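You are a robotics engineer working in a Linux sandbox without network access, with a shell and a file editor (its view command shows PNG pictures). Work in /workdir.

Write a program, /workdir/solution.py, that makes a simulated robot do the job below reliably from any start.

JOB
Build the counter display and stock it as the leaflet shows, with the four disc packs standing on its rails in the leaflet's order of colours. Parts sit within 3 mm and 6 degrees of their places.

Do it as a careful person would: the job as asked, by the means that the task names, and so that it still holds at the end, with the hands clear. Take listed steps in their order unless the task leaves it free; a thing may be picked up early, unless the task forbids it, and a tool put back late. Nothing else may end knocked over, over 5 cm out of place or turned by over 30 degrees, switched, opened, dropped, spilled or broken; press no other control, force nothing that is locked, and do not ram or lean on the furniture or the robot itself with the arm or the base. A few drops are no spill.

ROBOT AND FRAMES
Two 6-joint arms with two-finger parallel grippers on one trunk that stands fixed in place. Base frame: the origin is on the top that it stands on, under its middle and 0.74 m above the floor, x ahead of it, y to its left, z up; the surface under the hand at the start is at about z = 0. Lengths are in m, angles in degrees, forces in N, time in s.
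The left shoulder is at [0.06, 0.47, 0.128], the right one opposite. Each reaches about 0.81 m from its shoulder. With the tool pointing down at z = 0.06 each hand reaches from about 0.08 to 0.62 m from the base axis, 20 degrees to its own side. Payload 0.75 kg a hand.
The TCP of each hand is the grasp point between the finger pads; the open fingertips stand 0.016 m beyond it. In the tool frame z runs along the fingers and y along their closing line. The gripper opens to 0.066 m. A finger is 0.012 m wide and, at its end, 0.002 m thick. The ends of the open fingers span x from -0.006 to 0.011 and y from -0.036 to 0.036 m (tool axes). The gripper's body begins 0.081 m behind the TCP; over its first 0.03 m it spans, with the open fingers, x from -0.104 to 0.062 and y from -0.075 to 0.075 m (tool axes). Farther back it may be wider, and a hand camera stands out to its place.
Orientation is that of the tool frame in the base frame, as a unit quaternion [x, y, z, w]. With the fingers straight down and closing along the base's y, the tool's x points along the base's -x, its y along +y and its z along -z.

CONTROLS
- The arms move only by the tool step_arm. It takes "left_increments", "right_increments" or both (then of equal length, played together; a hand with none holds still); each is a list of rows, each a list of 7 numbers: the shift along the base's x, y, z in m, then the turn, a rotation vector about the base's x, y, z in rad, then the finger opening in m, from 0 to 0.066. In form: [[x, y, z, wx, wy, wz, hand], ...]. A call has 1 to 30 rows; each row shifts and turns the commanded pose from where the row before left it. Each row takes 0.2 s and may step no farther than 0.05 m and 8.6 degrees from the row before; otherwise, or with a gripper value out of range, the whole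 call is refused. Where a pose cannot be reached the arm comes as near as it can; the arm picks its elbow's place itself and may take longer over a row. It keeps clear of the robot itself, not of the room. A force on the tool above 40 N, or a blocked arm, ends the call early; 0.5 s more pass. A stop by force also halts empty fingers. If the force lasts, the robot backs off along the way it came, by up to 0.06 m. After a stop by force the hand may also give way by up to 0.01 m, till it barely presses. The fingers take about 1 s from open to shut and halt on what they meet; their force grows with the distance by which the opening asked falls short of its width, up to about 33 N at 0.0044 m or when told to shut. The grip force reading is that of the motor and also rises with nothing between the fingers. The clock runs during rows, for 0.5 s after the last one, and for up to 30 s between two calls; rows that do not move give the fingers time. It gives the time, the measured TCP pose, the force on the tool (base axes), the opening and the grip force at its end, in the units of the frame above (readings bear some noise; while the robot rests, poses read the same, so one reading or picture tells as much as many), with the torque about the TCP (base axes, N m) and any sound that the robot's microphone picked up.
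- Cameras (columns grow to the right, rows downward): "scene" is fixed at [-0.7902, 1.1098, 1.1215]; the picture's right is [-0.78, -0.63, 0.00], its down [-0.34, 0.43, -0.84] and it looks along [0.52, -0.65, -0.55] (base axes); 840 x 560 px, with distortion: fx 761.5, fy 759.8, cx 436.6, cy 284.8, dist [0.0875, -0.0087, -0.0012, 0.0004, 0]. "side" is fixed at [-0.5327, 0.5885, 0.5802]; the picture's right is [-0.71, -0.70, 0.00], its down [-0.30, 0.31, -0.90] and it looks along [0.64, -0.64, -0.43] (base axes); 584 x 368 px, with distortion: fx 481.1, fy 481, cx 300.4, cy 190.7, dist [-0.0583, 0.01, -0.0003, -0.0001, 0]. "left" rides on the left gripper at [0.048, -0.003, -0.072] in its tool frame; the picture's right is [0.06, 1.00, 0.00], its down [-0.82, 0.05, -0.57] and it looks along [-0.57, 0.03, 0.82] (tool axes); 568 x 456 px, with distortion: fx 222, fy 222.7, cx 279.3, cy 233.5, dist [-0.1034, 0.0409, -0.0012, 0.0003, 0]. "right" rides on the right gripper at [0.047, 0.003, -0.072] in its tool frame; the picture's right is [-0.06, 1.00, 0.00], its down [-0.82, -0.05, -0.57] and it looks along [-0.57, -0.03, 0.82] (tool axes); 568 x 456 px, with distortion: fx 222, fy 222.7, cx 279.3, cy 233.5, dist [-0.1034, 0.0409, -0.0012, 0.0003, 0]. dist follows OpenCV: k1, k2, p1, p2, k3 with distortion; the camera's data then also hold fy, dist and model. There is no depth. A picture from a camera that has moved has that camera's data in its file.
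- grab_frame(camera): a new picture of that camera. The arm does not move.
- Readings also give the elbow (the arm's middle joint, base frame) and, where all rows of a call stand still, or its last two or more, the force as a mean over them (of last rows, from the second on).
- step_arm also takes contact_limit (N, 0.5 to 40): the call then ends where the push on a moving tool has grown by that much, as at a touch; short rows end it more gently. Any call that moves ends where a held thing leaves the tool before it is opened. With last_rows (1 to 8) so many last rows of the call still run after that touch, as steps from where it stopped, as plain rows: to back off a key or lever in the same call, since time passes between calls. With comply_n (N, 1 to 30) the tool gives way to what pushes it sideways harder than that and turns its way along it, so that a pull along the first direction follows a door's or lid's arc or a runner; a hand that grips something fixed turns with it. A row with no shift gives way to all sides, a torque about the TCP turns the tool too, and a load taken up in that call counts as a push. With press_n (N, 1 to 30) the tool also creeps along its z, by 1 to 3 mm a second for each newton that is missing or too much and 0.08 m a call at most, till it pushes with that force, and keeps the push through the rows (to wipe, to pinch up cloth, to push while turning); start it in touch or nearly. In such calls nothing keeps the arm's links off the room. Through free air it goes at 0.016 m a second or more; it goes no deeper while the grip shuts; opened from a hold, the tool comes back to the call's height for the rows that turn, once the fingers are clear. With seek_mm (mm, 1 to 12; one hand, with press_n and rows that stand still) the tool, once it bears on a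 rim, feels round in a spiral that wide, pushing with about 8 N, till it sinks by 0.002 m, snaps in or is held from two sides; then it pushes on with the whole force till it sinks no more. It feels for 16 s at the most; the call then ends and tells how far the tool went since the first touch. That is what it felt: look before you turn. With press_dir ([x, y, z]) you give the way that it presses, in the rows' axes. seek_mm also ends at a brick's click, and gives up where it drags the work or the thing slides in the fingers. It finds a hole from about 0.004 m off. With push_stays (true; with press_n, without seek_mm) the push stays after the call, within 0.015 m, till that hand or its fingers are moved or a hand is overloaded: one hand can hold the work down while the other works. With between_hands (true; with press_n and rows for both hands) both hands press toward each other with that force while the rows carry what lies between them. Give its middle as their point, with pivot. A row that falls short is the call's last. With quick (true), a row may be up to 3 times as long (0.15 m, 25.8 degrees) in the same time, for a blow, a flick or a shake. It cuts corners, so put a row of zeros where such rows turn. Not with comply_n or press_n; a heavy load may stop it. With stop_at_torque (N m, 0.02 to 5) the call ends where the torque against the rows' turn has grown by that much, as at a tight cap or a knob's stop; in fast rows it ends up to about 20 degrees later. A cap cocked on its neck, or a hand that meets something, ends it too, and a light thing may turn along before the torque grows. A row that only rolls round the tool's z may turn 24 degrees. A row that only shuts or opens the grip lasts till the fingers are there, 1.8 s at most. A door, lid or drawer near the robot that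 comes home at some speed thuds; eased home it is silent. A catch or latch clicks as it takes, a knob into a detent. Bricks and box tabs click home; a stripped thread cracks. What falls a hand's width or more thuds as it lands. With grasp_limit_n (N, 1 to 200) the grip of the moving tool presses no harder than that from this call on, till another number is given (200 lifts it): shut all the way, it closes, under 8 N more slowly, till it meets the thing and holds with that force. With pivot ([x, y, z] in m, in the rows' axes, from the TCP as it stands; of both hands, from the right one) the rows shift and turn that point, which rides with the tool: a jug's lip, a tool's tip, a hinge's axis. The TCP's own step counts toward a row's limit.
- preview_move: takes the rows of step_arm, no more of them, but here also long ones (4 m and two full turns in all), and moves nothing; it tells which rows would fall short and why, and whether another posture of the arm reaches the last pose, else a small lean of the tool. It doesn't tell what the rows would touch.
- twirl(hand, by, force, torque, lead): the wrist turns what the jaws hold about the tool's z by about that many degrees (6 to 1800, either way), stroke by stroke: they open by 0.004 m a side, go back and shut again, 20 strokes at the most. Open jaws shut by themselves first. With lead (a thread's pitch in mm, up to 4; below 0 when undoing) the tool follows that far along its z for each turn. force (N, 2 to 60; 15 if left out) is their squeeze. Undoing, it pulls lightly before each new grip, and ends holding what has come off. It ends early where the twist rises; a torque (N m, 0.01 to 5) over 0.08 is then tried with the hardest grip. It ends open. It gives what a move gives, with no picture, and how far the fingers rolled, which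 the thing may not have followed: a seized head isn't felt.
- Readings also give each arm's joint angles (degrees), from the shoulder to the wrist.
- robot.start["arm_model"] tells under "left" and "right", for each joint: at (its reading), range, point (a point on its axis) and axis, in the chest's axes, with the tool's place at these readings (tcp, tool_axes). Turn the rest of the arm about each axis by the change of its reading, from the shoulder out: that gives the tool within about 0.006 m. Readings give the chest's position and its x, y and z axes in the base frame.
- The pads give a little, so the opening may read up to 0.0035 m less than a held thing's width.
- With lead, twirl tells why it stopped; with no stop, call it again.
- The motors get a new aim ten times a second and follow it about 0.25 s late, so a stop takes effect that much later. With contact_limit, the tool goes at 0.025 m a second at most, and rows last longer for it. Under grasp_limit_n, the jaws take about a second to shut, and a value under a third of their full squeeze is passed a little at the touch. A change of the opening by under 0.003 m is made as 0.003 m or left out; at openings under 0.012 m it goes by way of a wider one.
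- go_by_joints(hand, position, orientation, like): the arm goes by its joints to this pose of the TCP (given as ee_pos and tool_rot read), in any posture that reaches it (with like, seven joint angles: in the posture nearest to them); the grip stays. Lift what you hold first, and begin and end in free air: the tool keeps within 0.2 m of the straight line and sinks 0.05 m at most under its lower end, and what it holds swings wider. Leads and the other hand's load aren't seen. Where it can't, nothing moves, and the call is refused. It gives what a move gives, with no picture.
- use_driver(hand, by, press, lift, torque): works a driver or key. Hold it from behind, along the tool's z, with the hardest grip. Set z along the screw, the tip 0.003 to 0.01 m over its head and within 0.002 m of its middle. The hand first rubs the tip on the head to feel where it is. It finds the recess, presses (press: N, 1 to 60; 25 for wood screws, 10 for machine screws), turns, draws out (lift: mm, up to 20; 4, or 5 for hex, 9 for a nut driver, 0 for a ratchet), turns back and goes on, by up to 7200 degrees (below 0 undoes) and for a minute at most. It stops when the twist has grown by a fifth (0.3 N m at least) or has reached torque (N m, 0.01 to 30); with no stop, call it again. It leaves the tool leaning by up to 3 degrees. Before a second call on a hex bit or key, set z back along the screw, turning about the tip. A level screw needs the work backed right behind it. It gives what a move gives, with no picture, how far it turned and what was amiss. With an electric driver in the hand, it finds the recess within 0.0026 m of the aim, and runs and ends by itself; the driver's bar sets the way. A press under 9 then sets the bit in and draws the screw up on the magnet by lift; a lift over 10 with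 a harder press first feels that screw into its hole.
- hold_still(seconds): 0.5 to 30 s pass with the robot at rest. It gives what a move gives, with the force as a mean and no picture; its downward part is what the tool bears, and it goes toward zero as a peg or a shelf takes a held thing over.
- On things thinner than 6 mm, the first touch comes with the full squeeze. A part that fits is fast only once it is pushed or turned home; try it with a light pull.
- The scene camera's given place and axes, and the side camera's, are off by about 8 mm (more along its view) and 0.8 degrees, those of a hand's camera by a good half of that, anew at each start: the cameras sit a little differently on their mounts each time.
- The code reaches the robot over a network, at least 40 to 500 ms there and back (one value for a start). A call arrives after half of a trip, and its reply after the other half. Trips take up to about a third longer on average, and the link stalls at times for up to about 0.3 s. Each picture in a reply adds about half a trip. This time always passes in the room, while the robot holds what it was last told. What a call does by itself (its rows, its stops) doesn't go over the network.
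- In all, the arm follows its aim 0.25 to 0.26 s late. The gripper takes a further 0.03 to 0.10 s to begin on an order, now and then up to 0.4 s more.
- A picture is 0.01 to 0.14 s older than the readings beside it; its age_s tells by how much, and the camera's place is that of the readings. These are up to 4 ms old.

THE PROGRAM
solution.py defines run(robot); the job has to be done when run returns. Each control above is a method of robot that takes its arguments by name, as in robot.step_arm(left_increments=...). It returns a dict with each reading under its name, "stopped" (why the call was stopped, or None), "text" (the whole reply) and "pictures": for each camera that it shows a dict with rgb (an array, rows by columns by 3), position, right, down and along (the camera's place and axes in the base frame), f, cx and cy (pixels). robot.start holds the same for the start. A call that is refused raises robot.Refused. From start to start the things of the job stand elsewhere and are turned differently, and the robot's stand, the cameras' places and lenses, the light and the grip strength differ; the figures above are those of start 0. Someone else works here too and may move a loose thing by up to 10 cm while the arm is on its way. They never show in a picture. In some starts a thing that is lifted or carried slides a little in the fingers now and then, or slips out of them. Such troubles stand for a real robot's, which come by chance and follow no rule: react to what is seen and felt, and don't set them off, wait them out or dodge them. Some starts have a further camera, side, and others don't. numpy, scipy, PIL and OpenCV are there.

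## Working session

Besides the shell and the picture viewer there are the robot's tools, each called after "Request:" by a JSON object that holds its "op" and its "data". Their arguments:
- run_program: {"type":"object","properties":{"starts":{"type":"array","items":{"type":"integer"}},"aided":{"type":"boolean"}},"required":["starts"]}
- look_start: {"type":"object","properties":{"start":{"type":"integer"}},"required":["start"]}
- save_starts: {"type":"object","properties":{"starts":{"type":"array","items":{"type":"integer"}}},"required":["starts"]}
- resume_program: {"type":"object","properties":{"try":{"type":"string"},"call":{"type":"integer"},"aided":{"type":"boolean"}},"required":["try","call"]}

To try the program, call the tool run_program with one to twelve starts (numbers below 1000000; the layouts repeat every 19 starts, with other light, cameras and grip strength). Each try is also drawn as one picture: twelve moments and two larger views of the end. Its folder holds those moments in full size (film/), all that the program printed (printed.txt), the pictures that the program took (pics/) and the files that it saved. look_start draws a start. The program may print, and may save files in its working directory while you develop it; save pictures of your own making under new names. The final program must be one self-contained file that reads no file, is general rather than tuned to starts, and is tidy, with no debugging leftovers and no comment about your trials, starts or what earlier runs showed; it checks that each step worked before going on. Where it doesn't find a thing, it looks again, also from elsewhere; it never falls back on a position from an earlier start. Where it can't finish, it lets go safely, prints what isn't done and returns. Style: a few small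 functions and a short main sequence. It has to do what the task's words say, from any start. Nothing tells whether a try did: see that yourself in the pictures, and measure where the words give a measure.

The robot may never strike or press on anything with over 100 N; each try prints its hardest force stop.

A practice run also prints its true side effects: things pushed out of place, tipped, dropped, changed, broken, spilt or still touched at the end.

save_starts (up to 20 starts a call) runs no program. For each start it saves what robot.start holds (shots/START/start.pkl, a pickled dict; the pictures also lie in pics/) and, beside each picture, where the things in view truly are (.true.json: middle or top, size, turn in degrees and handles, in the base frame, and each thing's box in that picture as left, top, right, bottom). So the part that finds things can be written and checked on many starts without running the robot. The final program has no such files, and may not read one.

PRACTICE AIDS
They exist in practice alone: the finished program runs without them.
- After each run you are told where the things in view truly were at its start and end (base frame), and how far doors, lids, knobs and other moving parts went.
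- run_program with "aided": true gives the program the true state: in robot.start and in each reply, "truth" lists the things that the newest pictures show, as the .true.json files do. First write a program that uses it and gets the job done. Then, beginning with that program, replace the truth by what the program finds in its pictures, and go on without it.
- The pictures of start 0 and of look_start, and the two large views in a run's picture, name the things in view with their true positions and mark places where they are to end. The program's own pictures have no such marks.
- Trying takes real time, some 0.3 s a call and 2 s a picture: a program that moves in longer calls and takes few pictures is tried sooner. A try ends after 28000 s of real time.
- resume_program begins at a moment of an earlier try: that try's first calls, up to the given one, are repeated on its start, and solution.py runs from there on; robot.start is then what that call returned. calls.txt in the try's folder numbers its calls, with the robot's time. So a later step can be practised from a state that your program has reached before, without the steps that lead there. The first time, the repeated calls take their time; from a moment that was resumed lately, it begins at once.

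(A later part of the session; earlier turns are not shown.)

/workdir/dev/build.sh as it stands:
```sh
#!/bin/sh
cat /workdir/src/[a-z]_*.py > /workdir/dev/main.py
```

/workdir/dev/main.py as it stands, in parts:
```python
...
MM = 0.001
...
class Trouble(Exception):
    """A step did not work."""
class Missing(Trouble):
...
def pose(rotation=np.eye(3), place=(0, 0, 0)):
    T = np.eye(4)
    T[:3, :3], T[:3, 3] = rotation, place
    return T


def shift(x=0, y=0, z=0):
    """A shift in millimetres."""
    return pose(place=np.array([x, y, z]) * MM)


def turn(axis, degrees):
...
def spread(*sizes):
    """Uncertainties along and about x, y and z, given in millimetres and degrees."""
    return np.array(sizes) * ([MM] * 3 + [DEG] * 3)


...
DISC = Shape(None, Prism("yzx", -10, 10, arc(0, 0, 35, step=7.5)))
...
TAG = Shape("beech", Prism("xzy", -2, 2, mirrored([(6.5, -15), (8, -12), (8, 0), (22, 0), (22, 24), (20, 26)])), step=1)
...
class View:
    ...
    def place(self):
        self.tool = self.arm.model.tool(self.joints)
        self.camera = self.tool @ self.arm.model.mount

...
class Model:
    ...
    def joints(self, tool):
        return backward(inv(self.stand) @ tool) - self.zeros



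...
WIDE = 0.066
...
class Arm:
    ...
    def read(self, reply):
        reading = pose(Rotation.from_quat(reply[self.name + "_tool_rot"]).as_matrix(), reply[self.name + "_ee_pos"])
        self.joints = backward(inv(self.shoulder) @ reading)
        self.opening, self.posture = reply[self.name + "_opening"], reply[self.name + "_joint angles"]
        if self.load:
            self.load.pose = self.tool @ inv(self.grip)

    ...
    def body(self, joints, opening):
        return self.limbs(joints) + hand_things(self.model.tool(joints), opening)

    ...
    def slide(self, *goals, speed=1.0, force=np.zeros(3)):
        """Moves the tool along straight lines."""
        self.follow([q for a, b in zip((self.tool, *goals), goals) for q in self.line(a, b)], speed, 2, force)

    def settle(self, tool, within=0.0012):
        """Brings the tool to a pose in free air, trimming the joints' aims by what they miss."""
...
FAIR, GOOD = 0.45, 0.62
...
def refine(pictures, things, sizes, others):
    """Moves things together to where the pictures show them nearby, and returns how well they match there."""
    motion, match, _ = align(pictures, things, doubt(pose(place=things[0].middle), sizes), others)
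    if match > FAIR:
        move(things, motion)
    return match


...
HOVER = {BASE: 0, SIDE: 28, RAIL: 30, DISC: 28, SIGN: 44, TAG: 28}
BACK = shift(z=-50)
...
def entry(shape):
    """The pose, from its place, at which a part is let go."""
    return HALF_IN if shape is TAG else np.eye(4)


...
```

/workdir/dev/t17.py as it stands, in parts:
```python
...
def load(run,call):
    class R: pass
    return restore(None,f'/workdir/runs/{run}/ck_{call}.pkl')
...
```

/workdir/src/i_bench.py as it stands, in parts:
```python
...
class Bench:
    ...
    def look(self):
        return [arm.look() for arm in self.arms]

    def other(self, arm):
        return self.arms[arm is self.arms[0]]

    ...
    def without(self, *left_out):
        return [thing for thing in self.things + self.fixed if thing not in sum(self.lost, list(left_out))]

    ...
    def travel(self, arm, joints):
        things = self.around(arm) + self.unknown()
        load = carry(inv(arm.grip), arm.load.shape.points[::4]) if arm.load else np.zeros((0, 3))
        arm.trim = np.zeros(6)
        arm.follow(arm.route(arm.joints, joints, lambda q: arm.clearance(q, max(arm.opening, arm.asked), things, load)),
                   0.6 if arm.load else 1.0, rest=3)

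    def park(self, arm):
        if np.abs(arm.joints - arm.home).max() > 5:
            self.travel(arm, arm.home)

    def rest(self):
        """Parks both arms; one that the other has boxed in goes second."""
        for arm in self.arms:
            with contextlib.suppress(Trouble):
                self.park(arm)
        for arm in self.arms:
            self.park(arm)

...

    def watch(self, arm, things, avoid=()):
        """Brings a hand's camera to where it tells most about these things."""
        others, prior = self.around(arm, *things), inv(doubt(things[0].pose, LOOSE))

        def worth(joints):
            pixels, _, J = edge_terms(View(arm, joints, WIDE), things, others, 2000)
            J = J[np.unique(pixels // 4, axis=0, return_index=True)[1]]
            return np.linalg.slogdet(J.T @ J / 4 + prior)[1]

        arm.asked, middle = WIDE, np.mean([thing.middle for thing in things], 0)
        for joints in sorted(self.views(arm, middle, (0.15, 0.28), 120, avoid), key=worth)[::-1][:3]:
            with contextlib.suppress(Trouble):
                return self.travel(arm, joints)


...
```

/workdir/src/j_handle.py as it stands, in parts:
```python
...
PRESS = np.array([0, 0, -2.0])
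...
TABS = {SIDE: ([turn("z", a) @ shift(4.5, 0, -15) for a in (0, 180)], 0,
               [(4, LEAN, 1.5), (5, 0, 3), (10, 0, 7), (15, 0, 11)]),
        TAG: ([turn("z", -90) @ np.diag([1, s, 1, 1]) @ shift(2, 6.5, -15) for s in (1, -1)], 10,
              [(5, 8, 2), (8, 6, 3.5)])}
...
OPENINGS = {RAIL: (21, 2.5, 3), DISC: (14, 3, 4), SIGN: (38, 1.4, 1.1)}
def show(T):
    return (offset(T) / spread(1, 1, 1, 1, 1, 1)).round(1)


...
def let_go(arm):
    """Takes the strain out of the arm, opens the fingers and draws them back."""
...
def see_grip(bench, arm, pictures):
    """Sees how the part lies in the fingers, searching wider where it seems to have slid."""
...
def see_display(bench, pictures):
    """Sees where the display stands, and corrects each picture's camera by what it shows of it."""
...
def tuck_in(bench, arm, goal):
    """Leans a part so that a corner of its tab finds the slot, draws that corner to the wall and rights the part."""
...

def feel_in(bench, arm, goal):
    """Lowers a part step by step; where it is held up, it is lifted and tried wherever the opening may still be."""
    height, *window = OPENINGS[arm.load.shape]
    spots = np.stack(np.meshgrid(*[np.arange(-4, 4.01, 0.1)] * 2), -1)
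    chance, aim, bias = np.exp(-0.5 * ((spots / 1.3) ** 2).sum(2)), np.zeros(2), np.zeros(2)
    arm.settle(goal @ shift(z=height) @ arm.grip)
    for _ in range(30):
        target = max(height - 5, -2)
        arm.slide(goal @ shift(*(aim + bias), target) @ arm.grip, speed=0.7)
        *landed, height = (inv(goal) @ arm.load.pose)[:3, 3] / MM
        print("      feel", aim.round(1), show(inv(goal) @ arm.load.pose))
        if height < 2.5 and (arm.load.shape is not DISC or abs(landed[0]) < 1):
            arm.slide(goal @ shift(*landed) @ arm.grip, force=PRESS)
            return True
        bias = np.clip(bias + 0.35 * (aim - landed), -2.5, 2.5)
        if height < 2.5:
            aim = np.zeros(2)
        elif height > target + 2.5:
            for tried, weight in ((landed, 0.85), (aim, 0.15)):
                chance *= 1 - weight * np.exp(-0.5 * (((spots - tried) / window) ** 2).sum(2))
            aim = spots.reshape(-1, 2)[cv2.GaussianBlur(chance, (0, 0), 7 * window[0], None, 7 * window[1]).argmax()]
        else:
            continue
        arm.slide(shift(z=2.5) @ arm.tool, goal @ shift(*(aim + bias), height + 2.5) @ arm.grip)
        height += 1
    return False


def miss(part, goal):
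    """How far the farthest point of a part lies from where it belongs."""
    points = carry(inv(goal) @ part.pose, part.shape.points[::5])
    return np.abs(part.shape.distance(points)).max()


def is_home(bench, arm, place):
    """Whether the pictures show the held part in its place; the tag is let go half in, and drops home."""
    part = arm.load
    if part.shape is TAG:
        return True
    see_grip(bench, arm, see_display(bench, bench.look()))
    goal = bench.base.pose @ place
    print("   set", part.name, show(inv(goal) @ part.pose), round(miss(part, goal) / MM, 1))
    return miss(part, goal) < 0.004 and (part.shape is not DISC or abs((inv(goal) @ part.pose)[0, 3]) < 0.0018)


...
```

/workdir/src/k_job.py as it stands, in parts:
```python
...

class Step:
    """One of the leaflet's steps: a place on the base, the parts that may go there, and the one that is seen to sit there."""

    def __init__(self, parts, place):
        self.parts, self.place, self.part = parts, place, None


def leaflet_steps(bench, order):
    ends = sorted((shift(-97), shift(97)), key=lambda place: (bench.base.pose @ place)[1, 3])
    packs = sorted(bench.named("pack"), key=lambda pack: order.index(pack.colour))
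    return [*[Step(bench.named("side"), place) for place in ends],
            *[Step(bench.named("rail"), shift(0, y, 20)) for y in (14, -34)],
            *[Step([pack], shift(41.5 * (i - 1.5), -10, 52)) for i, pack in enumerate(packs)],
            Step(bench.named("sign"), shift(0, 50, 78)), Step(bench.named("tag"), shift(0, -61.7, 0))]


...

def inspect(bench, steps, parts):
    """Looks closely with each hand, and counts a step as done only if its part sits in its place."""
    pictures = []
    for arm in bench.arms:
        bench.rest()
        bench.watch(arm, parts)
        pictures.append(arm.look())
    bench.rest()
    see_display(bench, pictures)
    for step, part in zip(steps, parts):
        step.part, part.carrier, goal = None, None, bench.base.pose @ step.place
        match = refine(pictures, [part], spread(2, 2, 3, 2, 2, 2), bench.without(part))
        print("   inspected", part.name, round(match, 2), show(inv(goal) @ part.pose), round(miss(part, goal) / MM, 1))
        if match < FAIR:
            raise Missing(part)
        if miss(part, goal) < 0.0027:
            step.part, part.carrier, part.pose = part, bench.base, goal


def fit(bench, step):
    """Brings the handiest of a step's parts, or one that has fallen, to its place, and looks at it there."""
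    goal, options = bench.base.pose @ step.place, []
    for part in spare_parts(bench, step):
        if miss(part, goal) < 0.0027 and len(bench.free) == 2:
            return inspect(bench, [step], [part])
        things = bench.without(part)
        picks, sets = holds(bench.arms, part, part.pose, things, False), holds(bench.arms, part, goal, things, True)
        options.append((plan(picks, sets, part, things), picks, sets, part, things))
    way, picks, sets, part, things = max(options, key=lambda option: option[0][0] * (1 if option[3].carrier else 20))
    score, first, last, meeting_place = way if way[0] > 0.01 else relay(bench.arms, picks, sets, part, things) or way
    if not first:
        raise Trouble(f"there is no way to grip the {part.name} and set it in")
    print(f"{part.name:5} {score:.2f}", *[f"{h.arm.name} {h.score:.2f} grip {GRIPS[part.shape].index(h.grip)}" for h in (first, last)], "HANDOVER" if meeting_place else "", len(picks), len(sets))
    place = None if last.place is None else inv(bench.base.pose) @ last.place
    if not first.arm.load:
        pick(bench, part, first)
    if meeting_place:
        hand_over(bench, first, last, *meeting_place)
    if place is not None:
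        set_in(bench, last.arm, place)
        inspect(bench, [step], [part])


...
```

View /workdir/v/a.png

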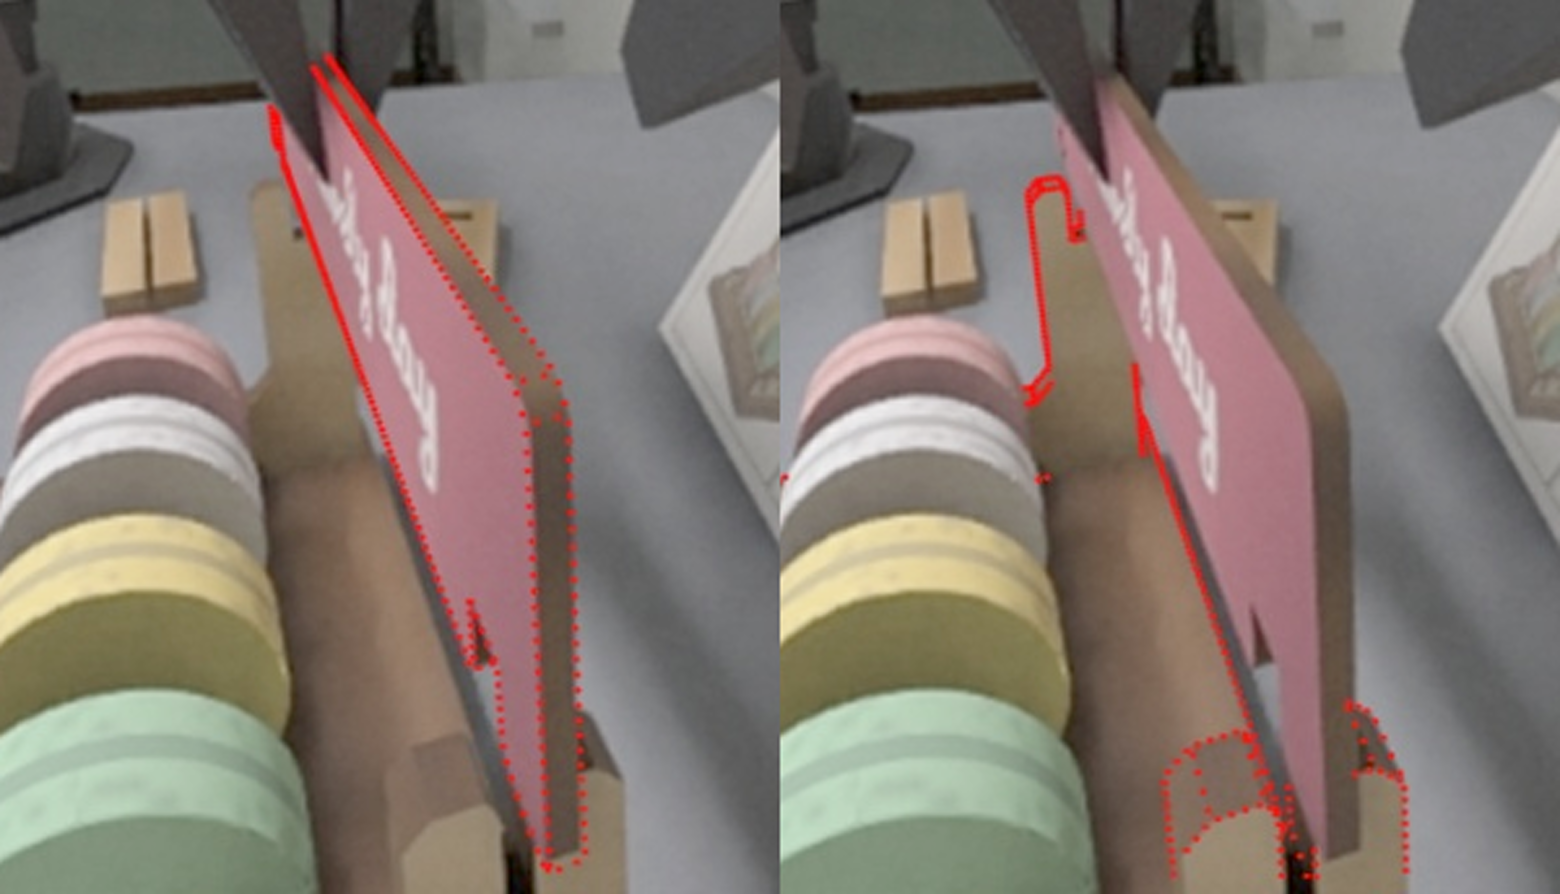

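```bash
cd /workdir && cp -r src /tmp/src_032 && python - <<'E'
p='src/j_handle.py'; s=open(p).read()
a=s.index('def feel_in'); b=s.index('def miss(')
s=s[:a]+'''def feel_in(arm, goal):
    """Lowers a part step by step; where a push does not help, it is lifted and tried where the opening may still be."""
    def at(z, yaw=0):
        return goal @ shift(*(aim + bias), z) @ turn("z", yaw) @ arm.grip

    def reached():
        return (inv(goal) @ arm.load.pose)[:3, 3] / MM

    height, *window = OPENINGS[arm.load.shape]
    spots = np.stack(np.meshgrid(*[np.arange(-4, 4.01, 0.1)] * 2), -1)
    chance, aim, bias = np.exp(-0.5 * ((spots / 1.3) ** 2).sum(2)), np.zeros(2), np.zeros(2)
    arm.settle(at(height))
    for left in range(height // 5 + 8, -1, -1):
        target = max(height - 5, -2)
        arm.slide(at(target), speed=0.7)
        *landed, height = reached()
        print("      feel", aim.round(1), show(inv(goal) @ arm.load.pose))
        if height > max(target, 0) + 2.5:
            arm.slide(*[at(target, yaw) for yaw in (0, 0.6, -0.6, 0)], force=2 * PRESS)
            height = reached()[2]
            print("      push", aim.round(1), show(inv(goal) @ arm.load.pose))
        if not left or height < 2.5 and (arm.load.shape is not DISC or abs(reached()[0]) < 1):
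            break
        bias = np.clip(bias + 0.35 * (aim - landed), -2.5, 2.5)
        if height < 2.5:
            aim = np.zeros(2)
        elif height > target + 2.5:
            for tried, weight in ((landed, 0.85), (aim, 0.15)):
                chance *= 1 - weight * np.exp(-0.5 * (((spots - tried) / window) ** 2).sum(2))
            aim = spots.reshape(-1, 2)[cv2.GaussianBlur(chance, (0, 0), 7 * window[0], None, 7 * window[1]).argmax()]
        else:
            continue
        arm.slide(shift(z=2.5) @ arm.tool, at(height + 2.5))
        height += 1
    arm.slide(goal @ shift(*reached()[:2], max(height - 2.5, 0)) @ arm.grip, force=PRESS)


'''+s[b:]
a=s.index('def is_home')
s=s[:a]+'''def insert(bench, arm, place):
    """Tries to put the held part in; returns whether it can be let go, which for the tag is half in."""
    part = arm.load
    if part.shape not in TABS:
        feel_in(arm, bench.base.pose @ place)
    elif not tuck_in(bench, arm, bench.base.pose @ place):
        return False
    elif part.shape is TAG:
        return True
    see_grip(bench, arm, see_display(bench, bench.look()))
    goal = bench.base.pose @ place
    print("   set", part.name, show(inv(goal) @ part.pose), round(miss(part, goal) / MM, 1))
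    return miss(part, goal) < 0.004 and (part.shape is not DISC or abs((inv(goal) @ part.pose)[0, 3]) < 0.0018)


def set_in(bench, arm, place):
    """Sets the held part into its place on the base while the other hand's camera watches."""
    part, base, hover = arm.load, bench.base, shift(z=HOVER[arm.load.shape])
    tool = base.pose @ place @ entry(part.shape) @ arm.grip
    bench.park(bench.other(arm))
    bench.travel(arm, arm.model.joints(hover @ tool))
    for choice in (120, 20, 20, 20, 20):
        bench.watch(bench.other(arm), [part], choice, arm.body(arm.model.joints(tool @ BACK), WIDE))
        see_grip(bench, arm, see_display(bench, bench.look()))
        if insert(bench, arm, place):
            let_go(arm)
            part.pose = base.pose @ place
            return
        arm.slide(pose(place=[0, 0, (hover @ base.pose @ place)[2, 3] - part.pose[2, 3]]) @ arm.tool, speed=0.5)
    raise Trouble(f"the {part.name} did not go in")
'''
open(p,'w').write(s)
p='src/i_bench.py'; s=open(p).read()
s=s.replace('''    def watch(self, arm, things, avoid=()):
        """Brings a hand's camera to where it tells most about these things."""''','''    def watch(self, arm, things, choice, avoid=()):
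        """Brings a hand's camera to the one of so many views that tells most about these things."""''')
s=s.replace("(0.15, 0.28), 120, avoid)","(0.15, 0.28), choice, avoid)")
open(p,'w').write(s)
p='src/k_job.py'; s=open(p).read()
a=s.index('def inspect'); b=s.index('def fit(')
s=s[:a]+'''def inspect(bench, steps, parts):
    """Looks closely with each hand, again while in doubt; a step is done only if its part sits in its place."""
    pictures, doubtful = [], list(zip(steps, parts))
    for choice in (120, 20, 20):
        for arm in bench.arms:
            bench.rest()
            bench.watch(arm, [part for _, part in doubtful], choice)
            pictures.append(arm.look())
        bench.rest()
        see_display(bench, pictures)
        unseen = []
        for step, part in doubtful:
            step.part, part.carrier, goal = None, None, bench.base.pose @ step.place
            match = refine(pictures, [part], spread(2, 2, 3, 2, 2, 2), bench.without(part))
            print("   inspected", part.name, round(match, 2), show(inv(goal) @ part.pose), round(miss(part, goal) / MM, 1))
            if match < FAIR:
                unseen.append(part)
            elif miss(part, goal) < SEATED:
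                step.part, part.carrier, part.pose = part, bench.base, goal
        doubtful = [(step, part) for step, part in doubtful if not step.part]
        if not doubtful:
            return
    if unseen:
        raise Missing(unseen[0])


'''+s[b:]
s=s.replace("if miss(part, goal) < 0.0027 and len","if miss(part, goal) < SEATED and len")
s=s.replace("class Step:","SEATED = 0.0027\n\n\nclass Step:")
s=s.replace("-10, 52))","-10, 51))")
open(p,'w').write(s)
E
sh dev/build.sh; python -c "import sys; sys.path.insert(0,'dev'); import main"
```

```text
(no output)
```

Request:
{"op": "run_program", "data": {"starts": [71,72,73,74,75,76,83]}}

```text
start 71: the program ran to its end; ended at 1424 s after 505 calls; force stops 0; side effects: none; picture: runs/033_start71/film.png
truly, at the start (base frame, m): display base middle [0.338, 0.004, 0.011], turned -11.0 degrees; display side middle [0.392, 0.26, 0.069], turned -97.0 degrees; display side middle [0.385, 0.205, 0.069], turned -97.0 degrees; price tag middle [0.374, 0.154, 0.025], turned -97.0 degrees; header sign middle [0.23, 0.239, 0.035], turned -84.0 degrees; beaded rail middle [0.208, -0.22, 0.019], turned -86.0 degrees; beaded rail middle [0.26, -0.216, 0.019], turned -86.0 degrees; disc pack middle [0.347, -0.475, 0.035], turned 36.0 degrees; disc pack middle [0.361, -0.238, 0.035], turned 175.0 degrees; disc pack middle [0.536, -0.304, 0.035], turned -158.0 degrees; disc pack middle [0.556, -0.454, 0.035], turned -125.0 degrees; parts rack middle [0.38, 0.206, 0.01], turned -97.0 degrees; leaflet middle [0.605, 0.019, 0.133], turned -85.0 degrees; rail rest middle [0.233, -0.218, 0.011], turned -86.0 degrees; sign rest middle [0.23, 0.239, 0.008], turned -84.0 degrees; pack rest middle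 [0.413, -0.26, 0.007], turned -92.0 degrees
truly, at the end (base frame, m): display base middle [0.349, 0.028, 0.011], turned -24.0 degrees; display side middle [0.442, -0.004, 0.071], turned -24.0 degrees; display side middle [0.264, 0.074, 0.071], turned -24.0 degrees; price tag middle [0.325, -0.026, 0.027], turned -24.0 degrees; header sign middle [0.371, 0.076, 0.13], turned -24.0 degrees; beaded rail middle [0.357, 0.044, 0.042], turned -24.0 degrees; beaded rail middle [0.337, -0.001, 0.042], turned -24.0 degrees; disc pack middle [0.29, 0.047, 0.073], turned -24.0 degrees; disc pack middle [0.327, 0.03, 0.073], turned 156.0 degrees; disc pack middle [0.366, 0.013, 0.073], turned 156.0 degrees; disc pack middle [0.405, -0.004, 0.073], turned 156.0 degrees; sign rest middle [0.229, 0.239, 0.008], turned -85.0 degrees; rail rest middle [0.234, -0.218, 0.011], turned -86.0 degrees; pack rest middle [0.413, -0.26, 0.007], turned -92.0 degrees; parts rack middle [0.38, 0.208, 0.01], turned -97.0 degrees; clamp bar middle [0.265, -0.72, 0.016], turned -90.0 degrees
DONE 202

start 72: the program ran to its end; ended at 1475 s after 501 calls; force stops 0; side effects: none; picture: runs/033_start72/film.png
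truly, at the start (base frame, m): display base middle [0.375, 0.032, 0.011], turned -92.0 degrees; display side middle [0.408, 0.315, 0.069], turned -101.0 degrees; display side middle [0.397, 0.261, 0.069], turned -101.0 degrees; price tag middle [0.382, 0.211, 0.025], turned -101.0 degrees; header sign middle [0.205, 0.207, 0.035], turned -65.0 degrees; beaded rail middle [0.257, -0.25, 0.019], turned -99.0 degrees; beaded rail middle [0.308, -0.258, 0.019], turned -99.0 degrees; disc pack middle [0.236, -0.034, 0.035], turned 140.0 degrees; disc pack middle [0.536, -0.43, 0.035], turned -70.0 degrees; disc pack middle [0.155, -0.125, 0.035], turned -28.0 degrees; disc pack middle [0.556, -0.159, 0.035], turned 170.0 degrees; parts rack middle [0.392, 0.262, 0.01], turned -101.0 degrees; sign rest middle [0.205, 0.207, 0.008], turned -65.0 degrees; rail rest middle [0.282, -0.254, 0.011], turned -99.0 degrees; pack rest middle [0.42, -0.245, 0.007], turned -90.0 degrees; leaflet middle [0.606, 0.114, 0.133], turned -93.0 degrees
truly, at the end (base frame, m): display base middle [0.375, 0.035, 0.011], turned -92.0 degrees; display side middle [0.386, 0.132, 0.071], turned -92.0 degrees; display side middle [0.378, -0.062, 0.071], turned -92.0 degrees; price tag middle [0.315, 0.037, 0.027], turned -92.0 degrees; header sign middle [0.427, 0.033, 0.13], turned 88.0 degrees; beaded rail middle [0.343, 0.036, 0.042], turned 88.0 degrees; beaded rail middle [0.392, 0.035, 0.042], turned -92.0 degrees; disc pack middle [0.37, 0.097, 0.073], turned -92.0 degrees; disc pack middle [0.368, 0.055, 0.073], turned 88.0 degrees; disc pack middle [0.366, 0.013, 0.073], turned -92.0 degrees; disc pack middle [0.365, -0.026, 0.073], turned -92.0 degrees; rail rest middle [0.28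, -0.254, 0.011], turned -99.0 degrees; sign rest middle [0.207, 0.208, 0.008], turned -65.0 degrees; parts rack middle [0.392, 0.264, 0.01], turned -101.0 degrees; clamp bar middle [0.265, -0.67, 0.016], turned -90.0 degrees; pack rest middle [0.42, -0.245, 0.007], turned -90.0 degrees
DONE 173

start 73: the program ran to its end; ended at 1440 s after 488 calls; force stops 0; side effects: none; picture: runs/033_start73/film.png
truly, at the start (base frame, m): display base middle [0.347, -0.043, 0.011], turned -88.0 degrees; display side middle [0.41, 0.273, 0.069], turned -85.0 degrees; display side middle [0.414, 0.218, 0.069], turned -85.0 degrees; price tag middle [0.414, 0.166, 0.025], turned -85.0 degrees; header sign middle [0.291, 0.262, 0.035], turned -107.0 degrees; beaded rail middle [0.268, -0.31, 0.019], turned -95.0 degrees; beaded rail middle [0.32, -0.314, 0.019], turned -95.0 degrees; disc pack middle [0.468, -0.089, 0.035], turned 26.0 degrees; disc pack middle [0.163, -0.033, 0.035], turned 164.0 degrees; disc pack middle [0.488, -0.29, 0.035], turned 5.0 degrees; disc pack middle [0.574, -0.36, 0.035], turned 65.0 degrees; parts rack middle [0.409, 0.218, 0.01], turned -85.0 degrees; sign rest middle [0.291, 0.262, 0.008], turned -107.0 degrees; rail rest middle [0.293, -0.312, 0.011], turned -95.0 degrees; pack rest middle [0.42, -0.295, 0.007], turned -90.0 degrees; leaflet middle [0.619, -0.03, 0.133], turned -90.0 degrees
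truly, at the end (base frame, m): display base middle [0.344, -0.044, 0.011], turned -89.0 degrees; display side middle [0.35, 0.053, 0.071], turned -89.0 degrees; display side middle [0.354, -0.141, 0.071], turned -89.0 degrees; price tag middle [0.284, -0.045, 0.027], turned -89.0 degrees; header sign middle [0.397, -0.043, 0.13], turned 91.0 degrees; beaded rail middle [0.361, -0.044, 0.042], turned 91.0 degrees; beaded rail middle [0.312, -0.046, 0.042], turned 91.0 degrees; disc pack middle [0.335, 0.017, 0.073], turned -89.0 degrees; disc pack middle [0.336, -0.025, 0.073], turned 91.0 degrees; disc pack middle [0.337, -0.065, 0.073], turned -89.0 degrees; disc pack middle [0.338, -0.108, 0.073], turned 91.0 degrees; rail rest middle [0.293, -0.313, 0.011], turned -95.0 degrees; sign rest middle [0.292, 0.262, 0.008], turned -107.0 degrees; pack rest middle [0.42, -0.295, 0.007], turned -90.0 degrees; parts rack middle [0.41, 0.219, 0.01], turned -85.0 degrees; clamp bar middle [0.265, -0.72, 0.016], turned -90.0 degrees
DONE 190

start 74: the program ran to its end; ended at 1467 s after 476 calls; force stops 0; side effects: none; picture: runs/033_start74/film.png
truly, at the start (base frame, m): display base middle [0.308, -0.034, 0.011], turned -94.0 degrees; display side middle [0.401, 0.262, 0.069], turned -72.0 degrees; display side middle [0.418, 0.21, 0.069], turned -72.0 degrees; price tag middle [0.43, 0.159, 0.025], turned -72.0 degrees; header sign middle [0.189, 0.226, 0.035], turned -58.0 degrees; beaded rail middle [0.275, -0.307, 0.019], turned -82.0 degrees; beaded rail middle [0.326, -0.3, 0.019], turned -82.0 degrees; disc pack middle [0.098, -0.133, 0.035], turned -136.0 degrees; disc pack middle [0.438, -0.127, 0.035], turned 170.0 degrees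; disc pack middle [0.537, -0.365, 0.035], turned 157.0 degrees; disc pack middle [0.055, -0.268, 0.035], turned 13.0 degrees; pack rest middle [0.42, -0.295, 0.007], turned -90.0 degrees; rail rest middle [0.3, -0.303, 0.011], turned -82.0 degrees; parts rack middle [0.413, 0.208, 0.01], turned -72.0 degrees; leaflet middle [0.598, 0.007, 0.133], turned -90.0 degrees; sign rest middle [0.189, 0.226, 0.008], turned -58.0 degrees
truly, at the end (base frame, m): display base middle [0.307, -0.036, 0.011], turned -93.0 degrees; display side middle [0.309, -0.133, 0.071], turned -93.0 degrees; display side middle [0.32, 0.061, 0.071], turned -93.0 degrees; price tag middle [0.247, -0.032, 0.027], turned -93.0 degrees; header sign middle [0.36, -0.039, 0.13], turned 87.0 degrees; beaded rail middle [0.324, -0.036, 0.042], turned 87.0 degrees; beaded rail middle [0.275, -0.033, 0.042], turned -93.0 degrees; disc pack middle [0.303, 0.027, 0.073], turned -93.0 degrees; disc pack middle [0.301, -0.013, 0.073], turned -93.0 degrees; disc pack middle [0.298, -0.056, 0.073], turned -93.0 degrees; disc pack middle [0.296, -0.096, 0.073], turned -93.0 degrees; rail rest middle [0.3, -0.304, 0.011], turned -82.0 degrees; sign rest middle [0.189, 0.226, 0.008], turned -58.0 degrees; pack rest middle [0.42, -0.295, 0.007], turned -90.0 degrees; parts rack middle [0.411, 0.213, 0.01], turned -72.0 degrees; clamp bar middle [0.265, -0.72, 0.016], turned -90.0 degrees
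DONE 194

start 75: the program ran to its end; ended at 1356 s after 463 calls; force stops 0; side effects: none; picture: runs/033_start75/film.png
truly, at the start (base frame, m): display base middle [0.198, -0.03, 0.011], turned 101.0 degrees; display side middle [0.39, 0.228, 0.069], turned -83.0 degrees; display side middle [0.397, 0.174, 0.069], turned -83.0 degrees; price tag middle [0.398, 0.122, 0.025], turned -83.0 degrees; header sign middle [0.263, 0.251, 0.035], turned -85.0 degrees; beaded rail middle [0.23, -0.335, 0.019], turned -89.0 degrees; beaded rail middle [0.282, -0.334, 0.019], turned -89.0 degrees; disc pack middle [0.346, 0.035, 0.035], turned 50.0 degrees; disc pack middle [0.39, -0.071, 0.035], turned -88.0 degrees; disc pack middle [0.417, -0.486, 0.035], turned 137.0 degrees; disc pack middle [0.531, -0.409, 0.035], turned -49.0 degrees; parts rack middle [0.392, 0.173, 0.01], turned -83.0 degrees; pack rest middle [0.42, -0.295, 0.007], turned -90.0 degrees; rail rest middle [0.255, -0.334, 0.011], turned -89.0 degrees; sign rest middle [0.263, 0.251, 0.008], turned -85.0 degrees; leaflet middle [0.622, -0.037, 0.133], turned -91.0 degrees
truly, at the end (base frame, m): display base middle [0.201, -0.024, 0.011], turned 102.0 degrees; display side middle [0.214, -0.121, 0.071], turned 102.0 degrees; display side middle [0.173, 0.069, 0.071], turned 103.0 degrees; price tag middle [0.259, -0.011, 0.027], turned 102.0 degrees; header sign middle [0.149, -0.036, 0.13], turned -78.0 degrees; beaded rail middle [0.184, -0.029, 0.042], turned 102.0 degrees; beaded rail middle [0.232, -0.018, 0.042], turned -78.0 degrees; disc pack middle [0.222, -0.084, 0.073], turned -78.0 degrees; disc pack middle [0.213, -0.043, 0.073], turned -78.0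 degrees; disc pack middle [0.204, -0.004, 0.073], turned 102.0 degrees; disc pack middle [0.195, 0.039, 0.073], turned 102.0 degrees; rail rest middle [0.254, -0.335, 0.011], turned -89.0 degrees; sign rest middle [0.26, 0.251, 0.008], turned -85.0 degrees; pack rest middle [0.42, -0.295, 0.007], turned -90.0 degrees; clamp bar middle [0.265, -0.72, 0.016], turned -90.0 degrees; parts rack middle [0.391, 0.176, 0.01], turned -83.0 degrees
DONE 204

start 76: the program ran to its end; ended at 851 s after 272 calls; force stops 0; side effects: di side1 is still touched; picture: runs/033_start76/film.png
truly, at the start (base frame, m): display base middle [0.238, 0.05, 0.011], turned -8.0 degrees; display side middle [0.351, 0.307, 0.069], turned -78.0 degrees; display side middle [0.363, 0.254, 0.069], turned -78.0 degrees; price tag middle [0.369, 0.202, 0.025], turned -78.0 degrees; header sign middle [0.215, 0.281, 0.035], turned -114.0 degrees; beaded rail middle [0.216, -0.246, 0.019], turned -86.0 degrees; beaded rail middle [0.268, -0.243, 0.019], turned -86.0 degrees; disc pack middle [0.269, -0.428, 0.035], turned -85.0 degrees; disc pack middle [0.04, -0.27, 0.035], turned 2.0 degrees; disc pack middle [0.1, -0.127, 0.035], turned -86.0 degrees; disc pack middle [0.425, -0.46, 0.035], turned -72.0 degrees; pack rest middle [0.37, -0.245, 0.007], turned -90.0 degrees; rail rest middle [0.241, -0.244, 0.011], turned -86.0 degrees; leaflet middle [0.569, -0.002, 0.133], turned -90.0 degrees; parts rack middle [0.358, 0.252, 0.01], turned -78.0 degrees; sign rest middle [0.215, 0.281, 0.008], turned -114.0 degrees
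truly, at the end (base frame, m): display base middle [0.23, 0.051, 0.011], turned -7.0 degrees; display side middle [0.351, 0.308, 0.069], turned -78.0 degrees; display side middle [0.304, 0.042, 0.102], turned -7.0 degrees; price tag middle [0.368, 0.203, 0.025], turned -78.0 degrees; header sign middle [0.215, 0.281, 0.035], turned -114.0 degrees; beaded rail middle [0.216, -0.246, 0.019], turned -86.0 degrees; beaded rail middle [0.268, -0.243, 0.019], turned -86.0 degrees; disc pack middle [0.269, -0.428, 0.035], turned -85.0 degrees; disc pack middle [0.04, -0.27, 0.035], turned 2.0 degrees; disc pack middle [0.1, -0.127, 0.035], turned -86.0 degrees; disc pack middle [0.425, -0.46, 0.035], turned -72.0 degrees; leaflet middle [0.569, -0.002, 0.133], turned -90.0 degrees; parts rack middle [0.358, 0.254, 0.01], turned -78.0 degrees; pack rest middle [0.37, -0.245, 0.007], turned -90.0 degrees; sign rest middle [0.215, 0.281, 0.008], turned -114.0 degrees; rail rest middle [0.241, -0.244, 0.011], turned -86.0 degrees
TROUBLE 101 0 the left arm was stopped: out of reach
TROUBLE 121 0 the left arm was stopped: out of reach
TROUBLE 137 0 the left arm was stopped: out of reach
TROUBLE 156 0 the left arm was stopped: out of reach
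TROUBLE 176 0 the left arm was stopped: out of reach
TROUBLE 191 0 the left arm was stopped: out of reach
TROUBLE 272 0 the side did not go in
GAVE UP

start 83: the program ran to its end; ended at 1495 s after 529 calls; force stops 0; side effects: none; picture: runs/033_start83/film.png
truly, at the start (base frame, m): display base middle [0.288, 0.023, 0.011], turned -79.0 degrees; display side middle [0.381, 0.321, 0.069], turned -103.0 degrees; display side middle [0.369, 0.267, 0.069], turned -103.0 degrees; price tag middle [0.353, 0.218, 0.025], turned -103.0 degrees; header sign middle [0.213, 0.33, 0.035], turned -77.0 degrees; beaded rail middle [0.226, -0.29, 0.019], turned -95.0 degrees; beaded rail middle [0.278, -0.294, 0.019], turned -95.0 degrees; disc pack middle [0.449, -0.369, 0.035], turned -87.0 degrees; disc pack middle [0.462, -0.296, 0.035], turned 0.0 degrees; disc pack middle [0.111, -0.076, 0.035], turned 24.0 degrees; disc pack middle [0.421, -0.047, 0.035], turned -2.0 degrees; parts rack middle [0.364, 0.268, 0.01], turned -103.0 degrees; pack rest middle [0.37, -0.245, 0.007], turned -90.0 degrees; leaflet middle [0.569, -0.001, 0.133], turned -92.0 degrees; rail rest middle [0.252, -0.292, 0.011], turned -95.0 degrees; sign rest middle [0.213, 0.33, 0.008], turned -77.0 degrees
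truly, at the end (base frame, m): display base middle [0.287, 0.023, 0.011], turned -79.0 degrees; display side middle [0.277, 0.12, 0.071], turned -79.0 degrees; display side middle [0.313, -0.071, 0.071], turned -79.0 degrees; price tag middle [0.229, 0.012, 0.027], turned -79.0 degrees; header sign middle [0.339, 0.033, 0.13], turned -79.0 degrees; beaded rail middle [0.304, 0.027, 0.042], turned 101.0 degrees; beaded rail middle [0.256, 0.017, 0.042], turned 101.0 degrees; disc pack middle [0.269, 0.083, 0.073], turned -79.0 degrees; disc pack middle [0.276, 0.043, 0.073], turned 101.0 degrees; disc pack middle [0.284, 0.001, 0.073], turned -79.0 degrees; disc pack middle [0.292, -0.039, 0.073], turned 101.0 degrees; sign rest middle [0.212, 0.33, 0.008], turned -77.0 degrees; rail rest middle [0.251, -0.292, 0.011], turned -94.0 degrees; parts rack middle [0.364, 0.269, 0.01], turned -103.0 degrees; pack rest middle [0.37, -0.245, 0.007], turned -90.0 degrees; clamp bar middle [0.215, -0.67, 0.016], turned -90.0 degrees
DONE 193
```

```bash
cd /workdir && sed -n '12,110p' runs/033_start76/debug.txt | cut -c1-140; python - <<'E'
import json
L=[json.loads(l) for l in open('/workdir/runs/033_start76/log.jsonl')]
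for d in L:
    if 'out of reach' in d.get('text',''):
        print(d['n'],d['left_joint angles'],d['text'][:400].replace('\n',' | '))
print(L[5].keys())
E
```

```text
CHECKPOINT 78 stock
   workability 0.27
side  0.65 left 0.88 grip 12 left 0.73 grip 12  51 12
   pick rack 0.86 [-0.2 -0.2  0.1 -0.1 -0.1 -0.1]
   pick side 0.86 [-0.2 -0.2  0.2 -0.1 -0.1 -0.1]
      shut [-1.4  0.5 -0.3 -0.  -0.1 -0.2] 0.0078
      display 0.86 [-0.4  0.1 -0.1 -0.  -0.1  0.1] 0.91 [-0.  -0.   0.2] 0.87 [ 0.1 -0.1 -0.2]
      grip 1 0.77 [-0.5  0.1 -0.7 -0.1  0.4 -0.8]
      down [-0.4  1.9 -1.4  0.4 11.9  0.4]
      drag [ 0.4  1.4 -2.4  0.6 11.7  0.5]
  ! 101 None ['left hand out of reach, approached as far as the arm can: row 1 (row 1: the arm would meet the other arm; short by 0.004 m an
Looking again, as the left arm was stopped: out of reach.
CHECKPOINT 101 trouble
TROUBLE 101 0 the left arm was stopped: out of reach
   workability 0.27
side  0.74 left 1.00 grip 12 left 0.74 grip 12  1 12
      display 0.82 [-2.3 -0.1  0.2  0.1 -0.1  0.3] 0.85 [-0.1 -0.   0. ] 0.85 [ 0.2  0.1 -0.2]
      grip 1 0.78 [ 0.1  0.1  0.4  0.  -0.2 -0.2]
      down [-2.   1.5 -1.5  0.6 12.   0.5]
  ! 121 None ['left hand out of reach, approached as far as the arm can: row 2 (row 2: the arm would meet the other arm; short by 0.003 m an
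Looking again, as the left arm was stopped: out of reach.
CHECKPOINT 121 trouble
TROUBLE 121 0 the left arm was stopped: out of reach
   workability 0.27
side  0.76 left 1.00 grip 12 left 0.76 grip 12  1 12
      display 0.82 [-0.1 -0.1 -0.   0.  -0.   0.1] 0.87 [ 0.2 -0.1  0.3] 0.84 [-0.3  0.  -0.2]
      grip 1 0.73 [-0.3  0.4 -0.2  0.1  0.2  0.3]
  ! 137 None ['left hand out of reach, approached as far as the arm can: row 2 (row 2: the arm would meet the other arm; short by 0.009 m an
Looking again, as the left arm was stopped: out of reach.
CHECKPOINT 137 trouble
TROUBLE 137 0 the left arm was stopped: out of reach
   workability 0.27
side  0.76 left 1.00 grip 12 left 0.76 grip 12  1 12
      display 0.82 [-0.1 -0.2  0.3 -0.   0.  -0.1] 0.85 [0.1 0.5 0.1] 0.83 [ 0.5  0.  -0.6]
      grip 1 0.76 [-0.  -0.5  0.  -0.5 -0.2 -0.1]
      down [-2.6  1.3 -2.3  0.5 11.9  0.6]
  ! 156 None ['left hand out of reach, approached as far as the arm can: row 5 (row 5: the arm would meet the other arm; short by 0.003 m an
Looking again, as the left arm was stopped: out of reach.
CHECKPOINT 156 trouble
TROUBLE 156 0 the left arm was stopped: out of reach
   workability 0.27
side  0.75 left 1.00 grip 12 left 0.75 grip 12  1 12
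      display 0.79 [ 0.   0.4 -0.2 -0.   0.1  0.1] 0.84 [0.  0.  0.1] 0.79 [ 2.7 -0.1 -0.5]
      grip 8 0.64 [-0.   0.7 -1.5  0.1  0.3 -0.1]
      down [-1.  -0.4 -3.5  0.2 11.7  0.2]
  ! 176 None ['left hand out of reach, approached as far as the arm can: row 2 (row 2: the arm would meet the other arm; short by 0.004 m an
Looking again, as the left arm was stopped: out of reach.
CHECKPOINT 176 trouble
TROUBLE 176 0 the left arm was stopped: out of reach
   workability 0.27
side  0.76 left 1.00 grip 12 left 0.76 grip 12  1 12
      display 0.82 [-0.1 -0.1  0.1  0.  -0.  -0. ] 0.87 [-0.1 -0.   0.1] 0.84 [ 0.7  0.2 -0.4]
      grip 1 0.75 [ 0.2 -0.1  1.3  0.3 -0.1 -0.1]
  ! 191 None ['left hand out of reach, approached as far as the arm can: row 3 (row 3: the arm would meet the other arm; short by 0.003 m an
Looking again, as the left arm was stopped: out of reach.
CHECKPOINT 191 trouble
TROUBLE 191 0 the left arm was stopped: out of reach
   workability 0.27
side  0.76 left 1.00 grip 12 left 0.76 grip 12  1 12
      display 0.85 [ 0.1 -0.  -0.3 -0.1 -0.  -0.1] 0.85 [-0.1  0.   0.1] 0.87 [ 0.1 -0.2 -0.1]
      grip 1 0.8 [ 0.1  0.   0.3 -0.3 -0.1 -0. ]
      down [-1.1  1.5  0.5  0.8 12.   0.3]
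      drag [ 7.5  6.5  0.1  1.  11.6  0.2]
      yaw [10.   7.7 -0.2  1.4 11.1  0.3]
      deeper [12.3  7.6 -0.4  1.4 10.4 -0.2]
      display 0.75 [ 0.2  0.3 -0.3  0.1  0.1  0.1] 0.87 [-0.3  0.   0.6] 0.75 [-0.  -0.  -0.1]
      grip 1 0.82 [ 0.3  0.2 -0.1  1.  -0.2 -0.1]
      down [ 0.1  0.2  0.9  0.5 11.7  0. ]
      drag [12.   5.9 -0.   0.9 10.9 -0.1]
      yaw [11.3  6.  -0.2  1.1 10.8  0.1]
      deeper [10.2  7.3 -0.1  1.5 10.9  0.1]
      display 0.76 [-0.2 -0.2 -0.3  0.1 -0.   0. ] 0.85 [-0.4  0.1  1. ] 0.77 [-0.7  0.1 -0.6]
      grip 1 0.8 [-0.1  0.2 -0.   1.1 -0.1 -0. ]
      down [-0.4  0.   0.3  0.4 11.7  0.3]
      drag [ 1.7  1.1 -1.3  0.9 11.7  0.7]
      yaw [ 5.1  2.2 -0.1  0.7 11.3  0.5]
      deeper [ 5.2  2.2 -0.1  0.8 11.2  0.5]
      display 0.71 [-5.  -0.5 -0.1  0.   0.   0.5] 0.84 [-0.4  0.3  1.2] 0.73 [ 0.4 -0.7  0.6]
      grip 1 0.72 [ 0.3  0.2 -0.3  0.3 -0.8 -0. ]
      down [ 0.7  2.1  2.4  0.6 11.9  0.1]
      drag [10.6  6.6  0.5  1.  11.2 -0.1]
      yaw [11.8  6.5  0.1  0.9 10.8 -0.3]
      deeper [12.2  8.4  0.1  1.3 10.8  0.1]
      display 0.69 [-0.2  0.2 -0.3  0.1 -0.1 -0. ] 0.78 [-0.4  0.2  1.4] 0.75 [-1.2  0.  -0.9]
      grip 1 0.78 [-0.2  0.2  0.1  0.7  0.8  0. ]
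      down [-1.1  1.5  1.8  0.7 12.2 -0.1]
      drag [ 9.6  6.1  0.6  0.9 11.2  0.1]
      yaw [10.8  6.8  0.5  1.1 11.   0.3]
      deeper [11.3  7.2  0.4  1.1 10.8 -0.2]
Looking again, as the side did not go in.
CHECKPOINT 272 trouble
TROUBLE 272 0 the side did not go in
GAVE UP 
101 [63.7, 34.8, 0.0, 71.2, -11.6, 75.3, 156.0] clock: 321.6 | left_ee_pos: [0.3191, 0.0344, 0.0623] | left_tool_rot: [-0.699, 0.708, -0.023, 0.095] | left_force: [1.7, 4.3, 1.4] | left_moment: [0.0, -0.22, -0.22] | left_opening: 0.008 | left_grip_force: 26.0 | left_joint angles: [63.7, 34.8, 0.0, 71.2, -11.6, 75.3, 156.0] | left_elbow: [0.1581, 0.2731, 0.341] | left hand out of reach, approached as far as the arm can: row 1 (row 1: the arm would meet the other 
121 [63.7, 34.8, 0.0, 71.1, -11.6, 75.4, 155.5] clock: 389.7 | left_ee_pos: [0.3189, 0.0346, 0.0625] | left_tool_rot: [-0.696, 0.711, -0.021, 0.096] | left_force: [-0.8, 2.5, 3.4] | left_moment: [0.01, -0.15, 0.01] | left_opening: 0.0078 | left_grip_force: 26.4 | left_joint angles: [63.7, 34.8, 0.0, 71.1, -11.6, 75.4, 155.5] | left_elbow: [0.1582, 0.273, 0.34] | left hand out of reach, approached as far as the arm can: row 2 (row 2: the arm would meet the other 
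137 [63.7, 34.4, 0.0, 70.8, -12.4, 75.7, 155.3] clock: 450.8 | left_ee_pos: [0.3212, 0.0349, 0.0683] | left_tool_rot: [-0.694, 0.712, -0.027, 0.101] | left_force: [2.0, -3.3, 0.5] | left_moment: [0.07, -0.02, -0.07] | left_opening: 0.0078 | left_grip_force: 26.2 | left_joint angles: [63.7, 34.4, 0.0, 70.8, -12.4, 75.7, 155.3] | left_elbow: [0.1569, 0.274, 0.3421] | left hand out of reach, approached as far as the arm can: row 2 (row 2: the arm would meet the oth
156 [63.7, 35.1, 0.0, 70.5, -11.9, 75.8, 155.5] clock: 517.7 | left_ee_pos: [0.3201, 0.0341, 0.0626] | left_tool_rot: [-0.696, 0.711, -0.021, 0.099] | left_force: [4.5, -6.4, 4.7] | left_moment: [0.24, -0.15, -0.02] | left_opening: 0.0078 | left_grip_force: 26.5 | left_joint angles: [63.7, 35.1, 0.0, 70.5, -11.9, 75.8, 155.5] | left_elbow: [0.158, 0.2721, 0.3389] | left hand out of reach, approached as far as the arm can: row 5 (row 5: the arm would meet the oth
176 [63.8, 34.8, 0.0, 71.2, -12.1, 75.6, 155.8] clock: 589.5 | left_ee_pos: [0.319, 0.0355, 0.0624] | left_tool_rot: [-0.696, 0.71, -0.021, 0.101] | left_force: [0.0, 1.6, 3.1] | left_moment: [0.12, -0.04, 0.05] | left_opening: 0.0078 | left_grip_force: 25.9 | left_joint angles: [63.8, 34.8, 0.0, 71.2, -12.1, 75.6, 155.8] | left_elbow: [0.157, 0.272, 0.34] | left hand out of reach, approached as far as the arm can: row 2 (row 2: the arm would meet the other arm;
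191 [63.6, 35.5, 0.0, 67.1, -10.5, 78.2, 153.6] clock: 651.0 | left_ee_pos: [0.3197, 0.0258, 0.0753] | left_tool_rot: [-0.691, 0.718, -0.021, 0.087] | left_force: [4.9, -9.9, -0.3] | left_moment: [0.08, 0.06, -0.04] | left_opening: 0.0078 | left_grip_force: 25.9 | left_joint angles: [63.6, 35.5, 0.0, 67.1, -10.5, 78.2, 153.6] | left_elbow: [0.1589, 0.27, 0.338] | left hand out of reach, approached as far as the arm can: row 3 (row 3: the arm would meet the other
dict_keys(['stopped', 'text', 'taken', 'n', 'call', 'args'])
```

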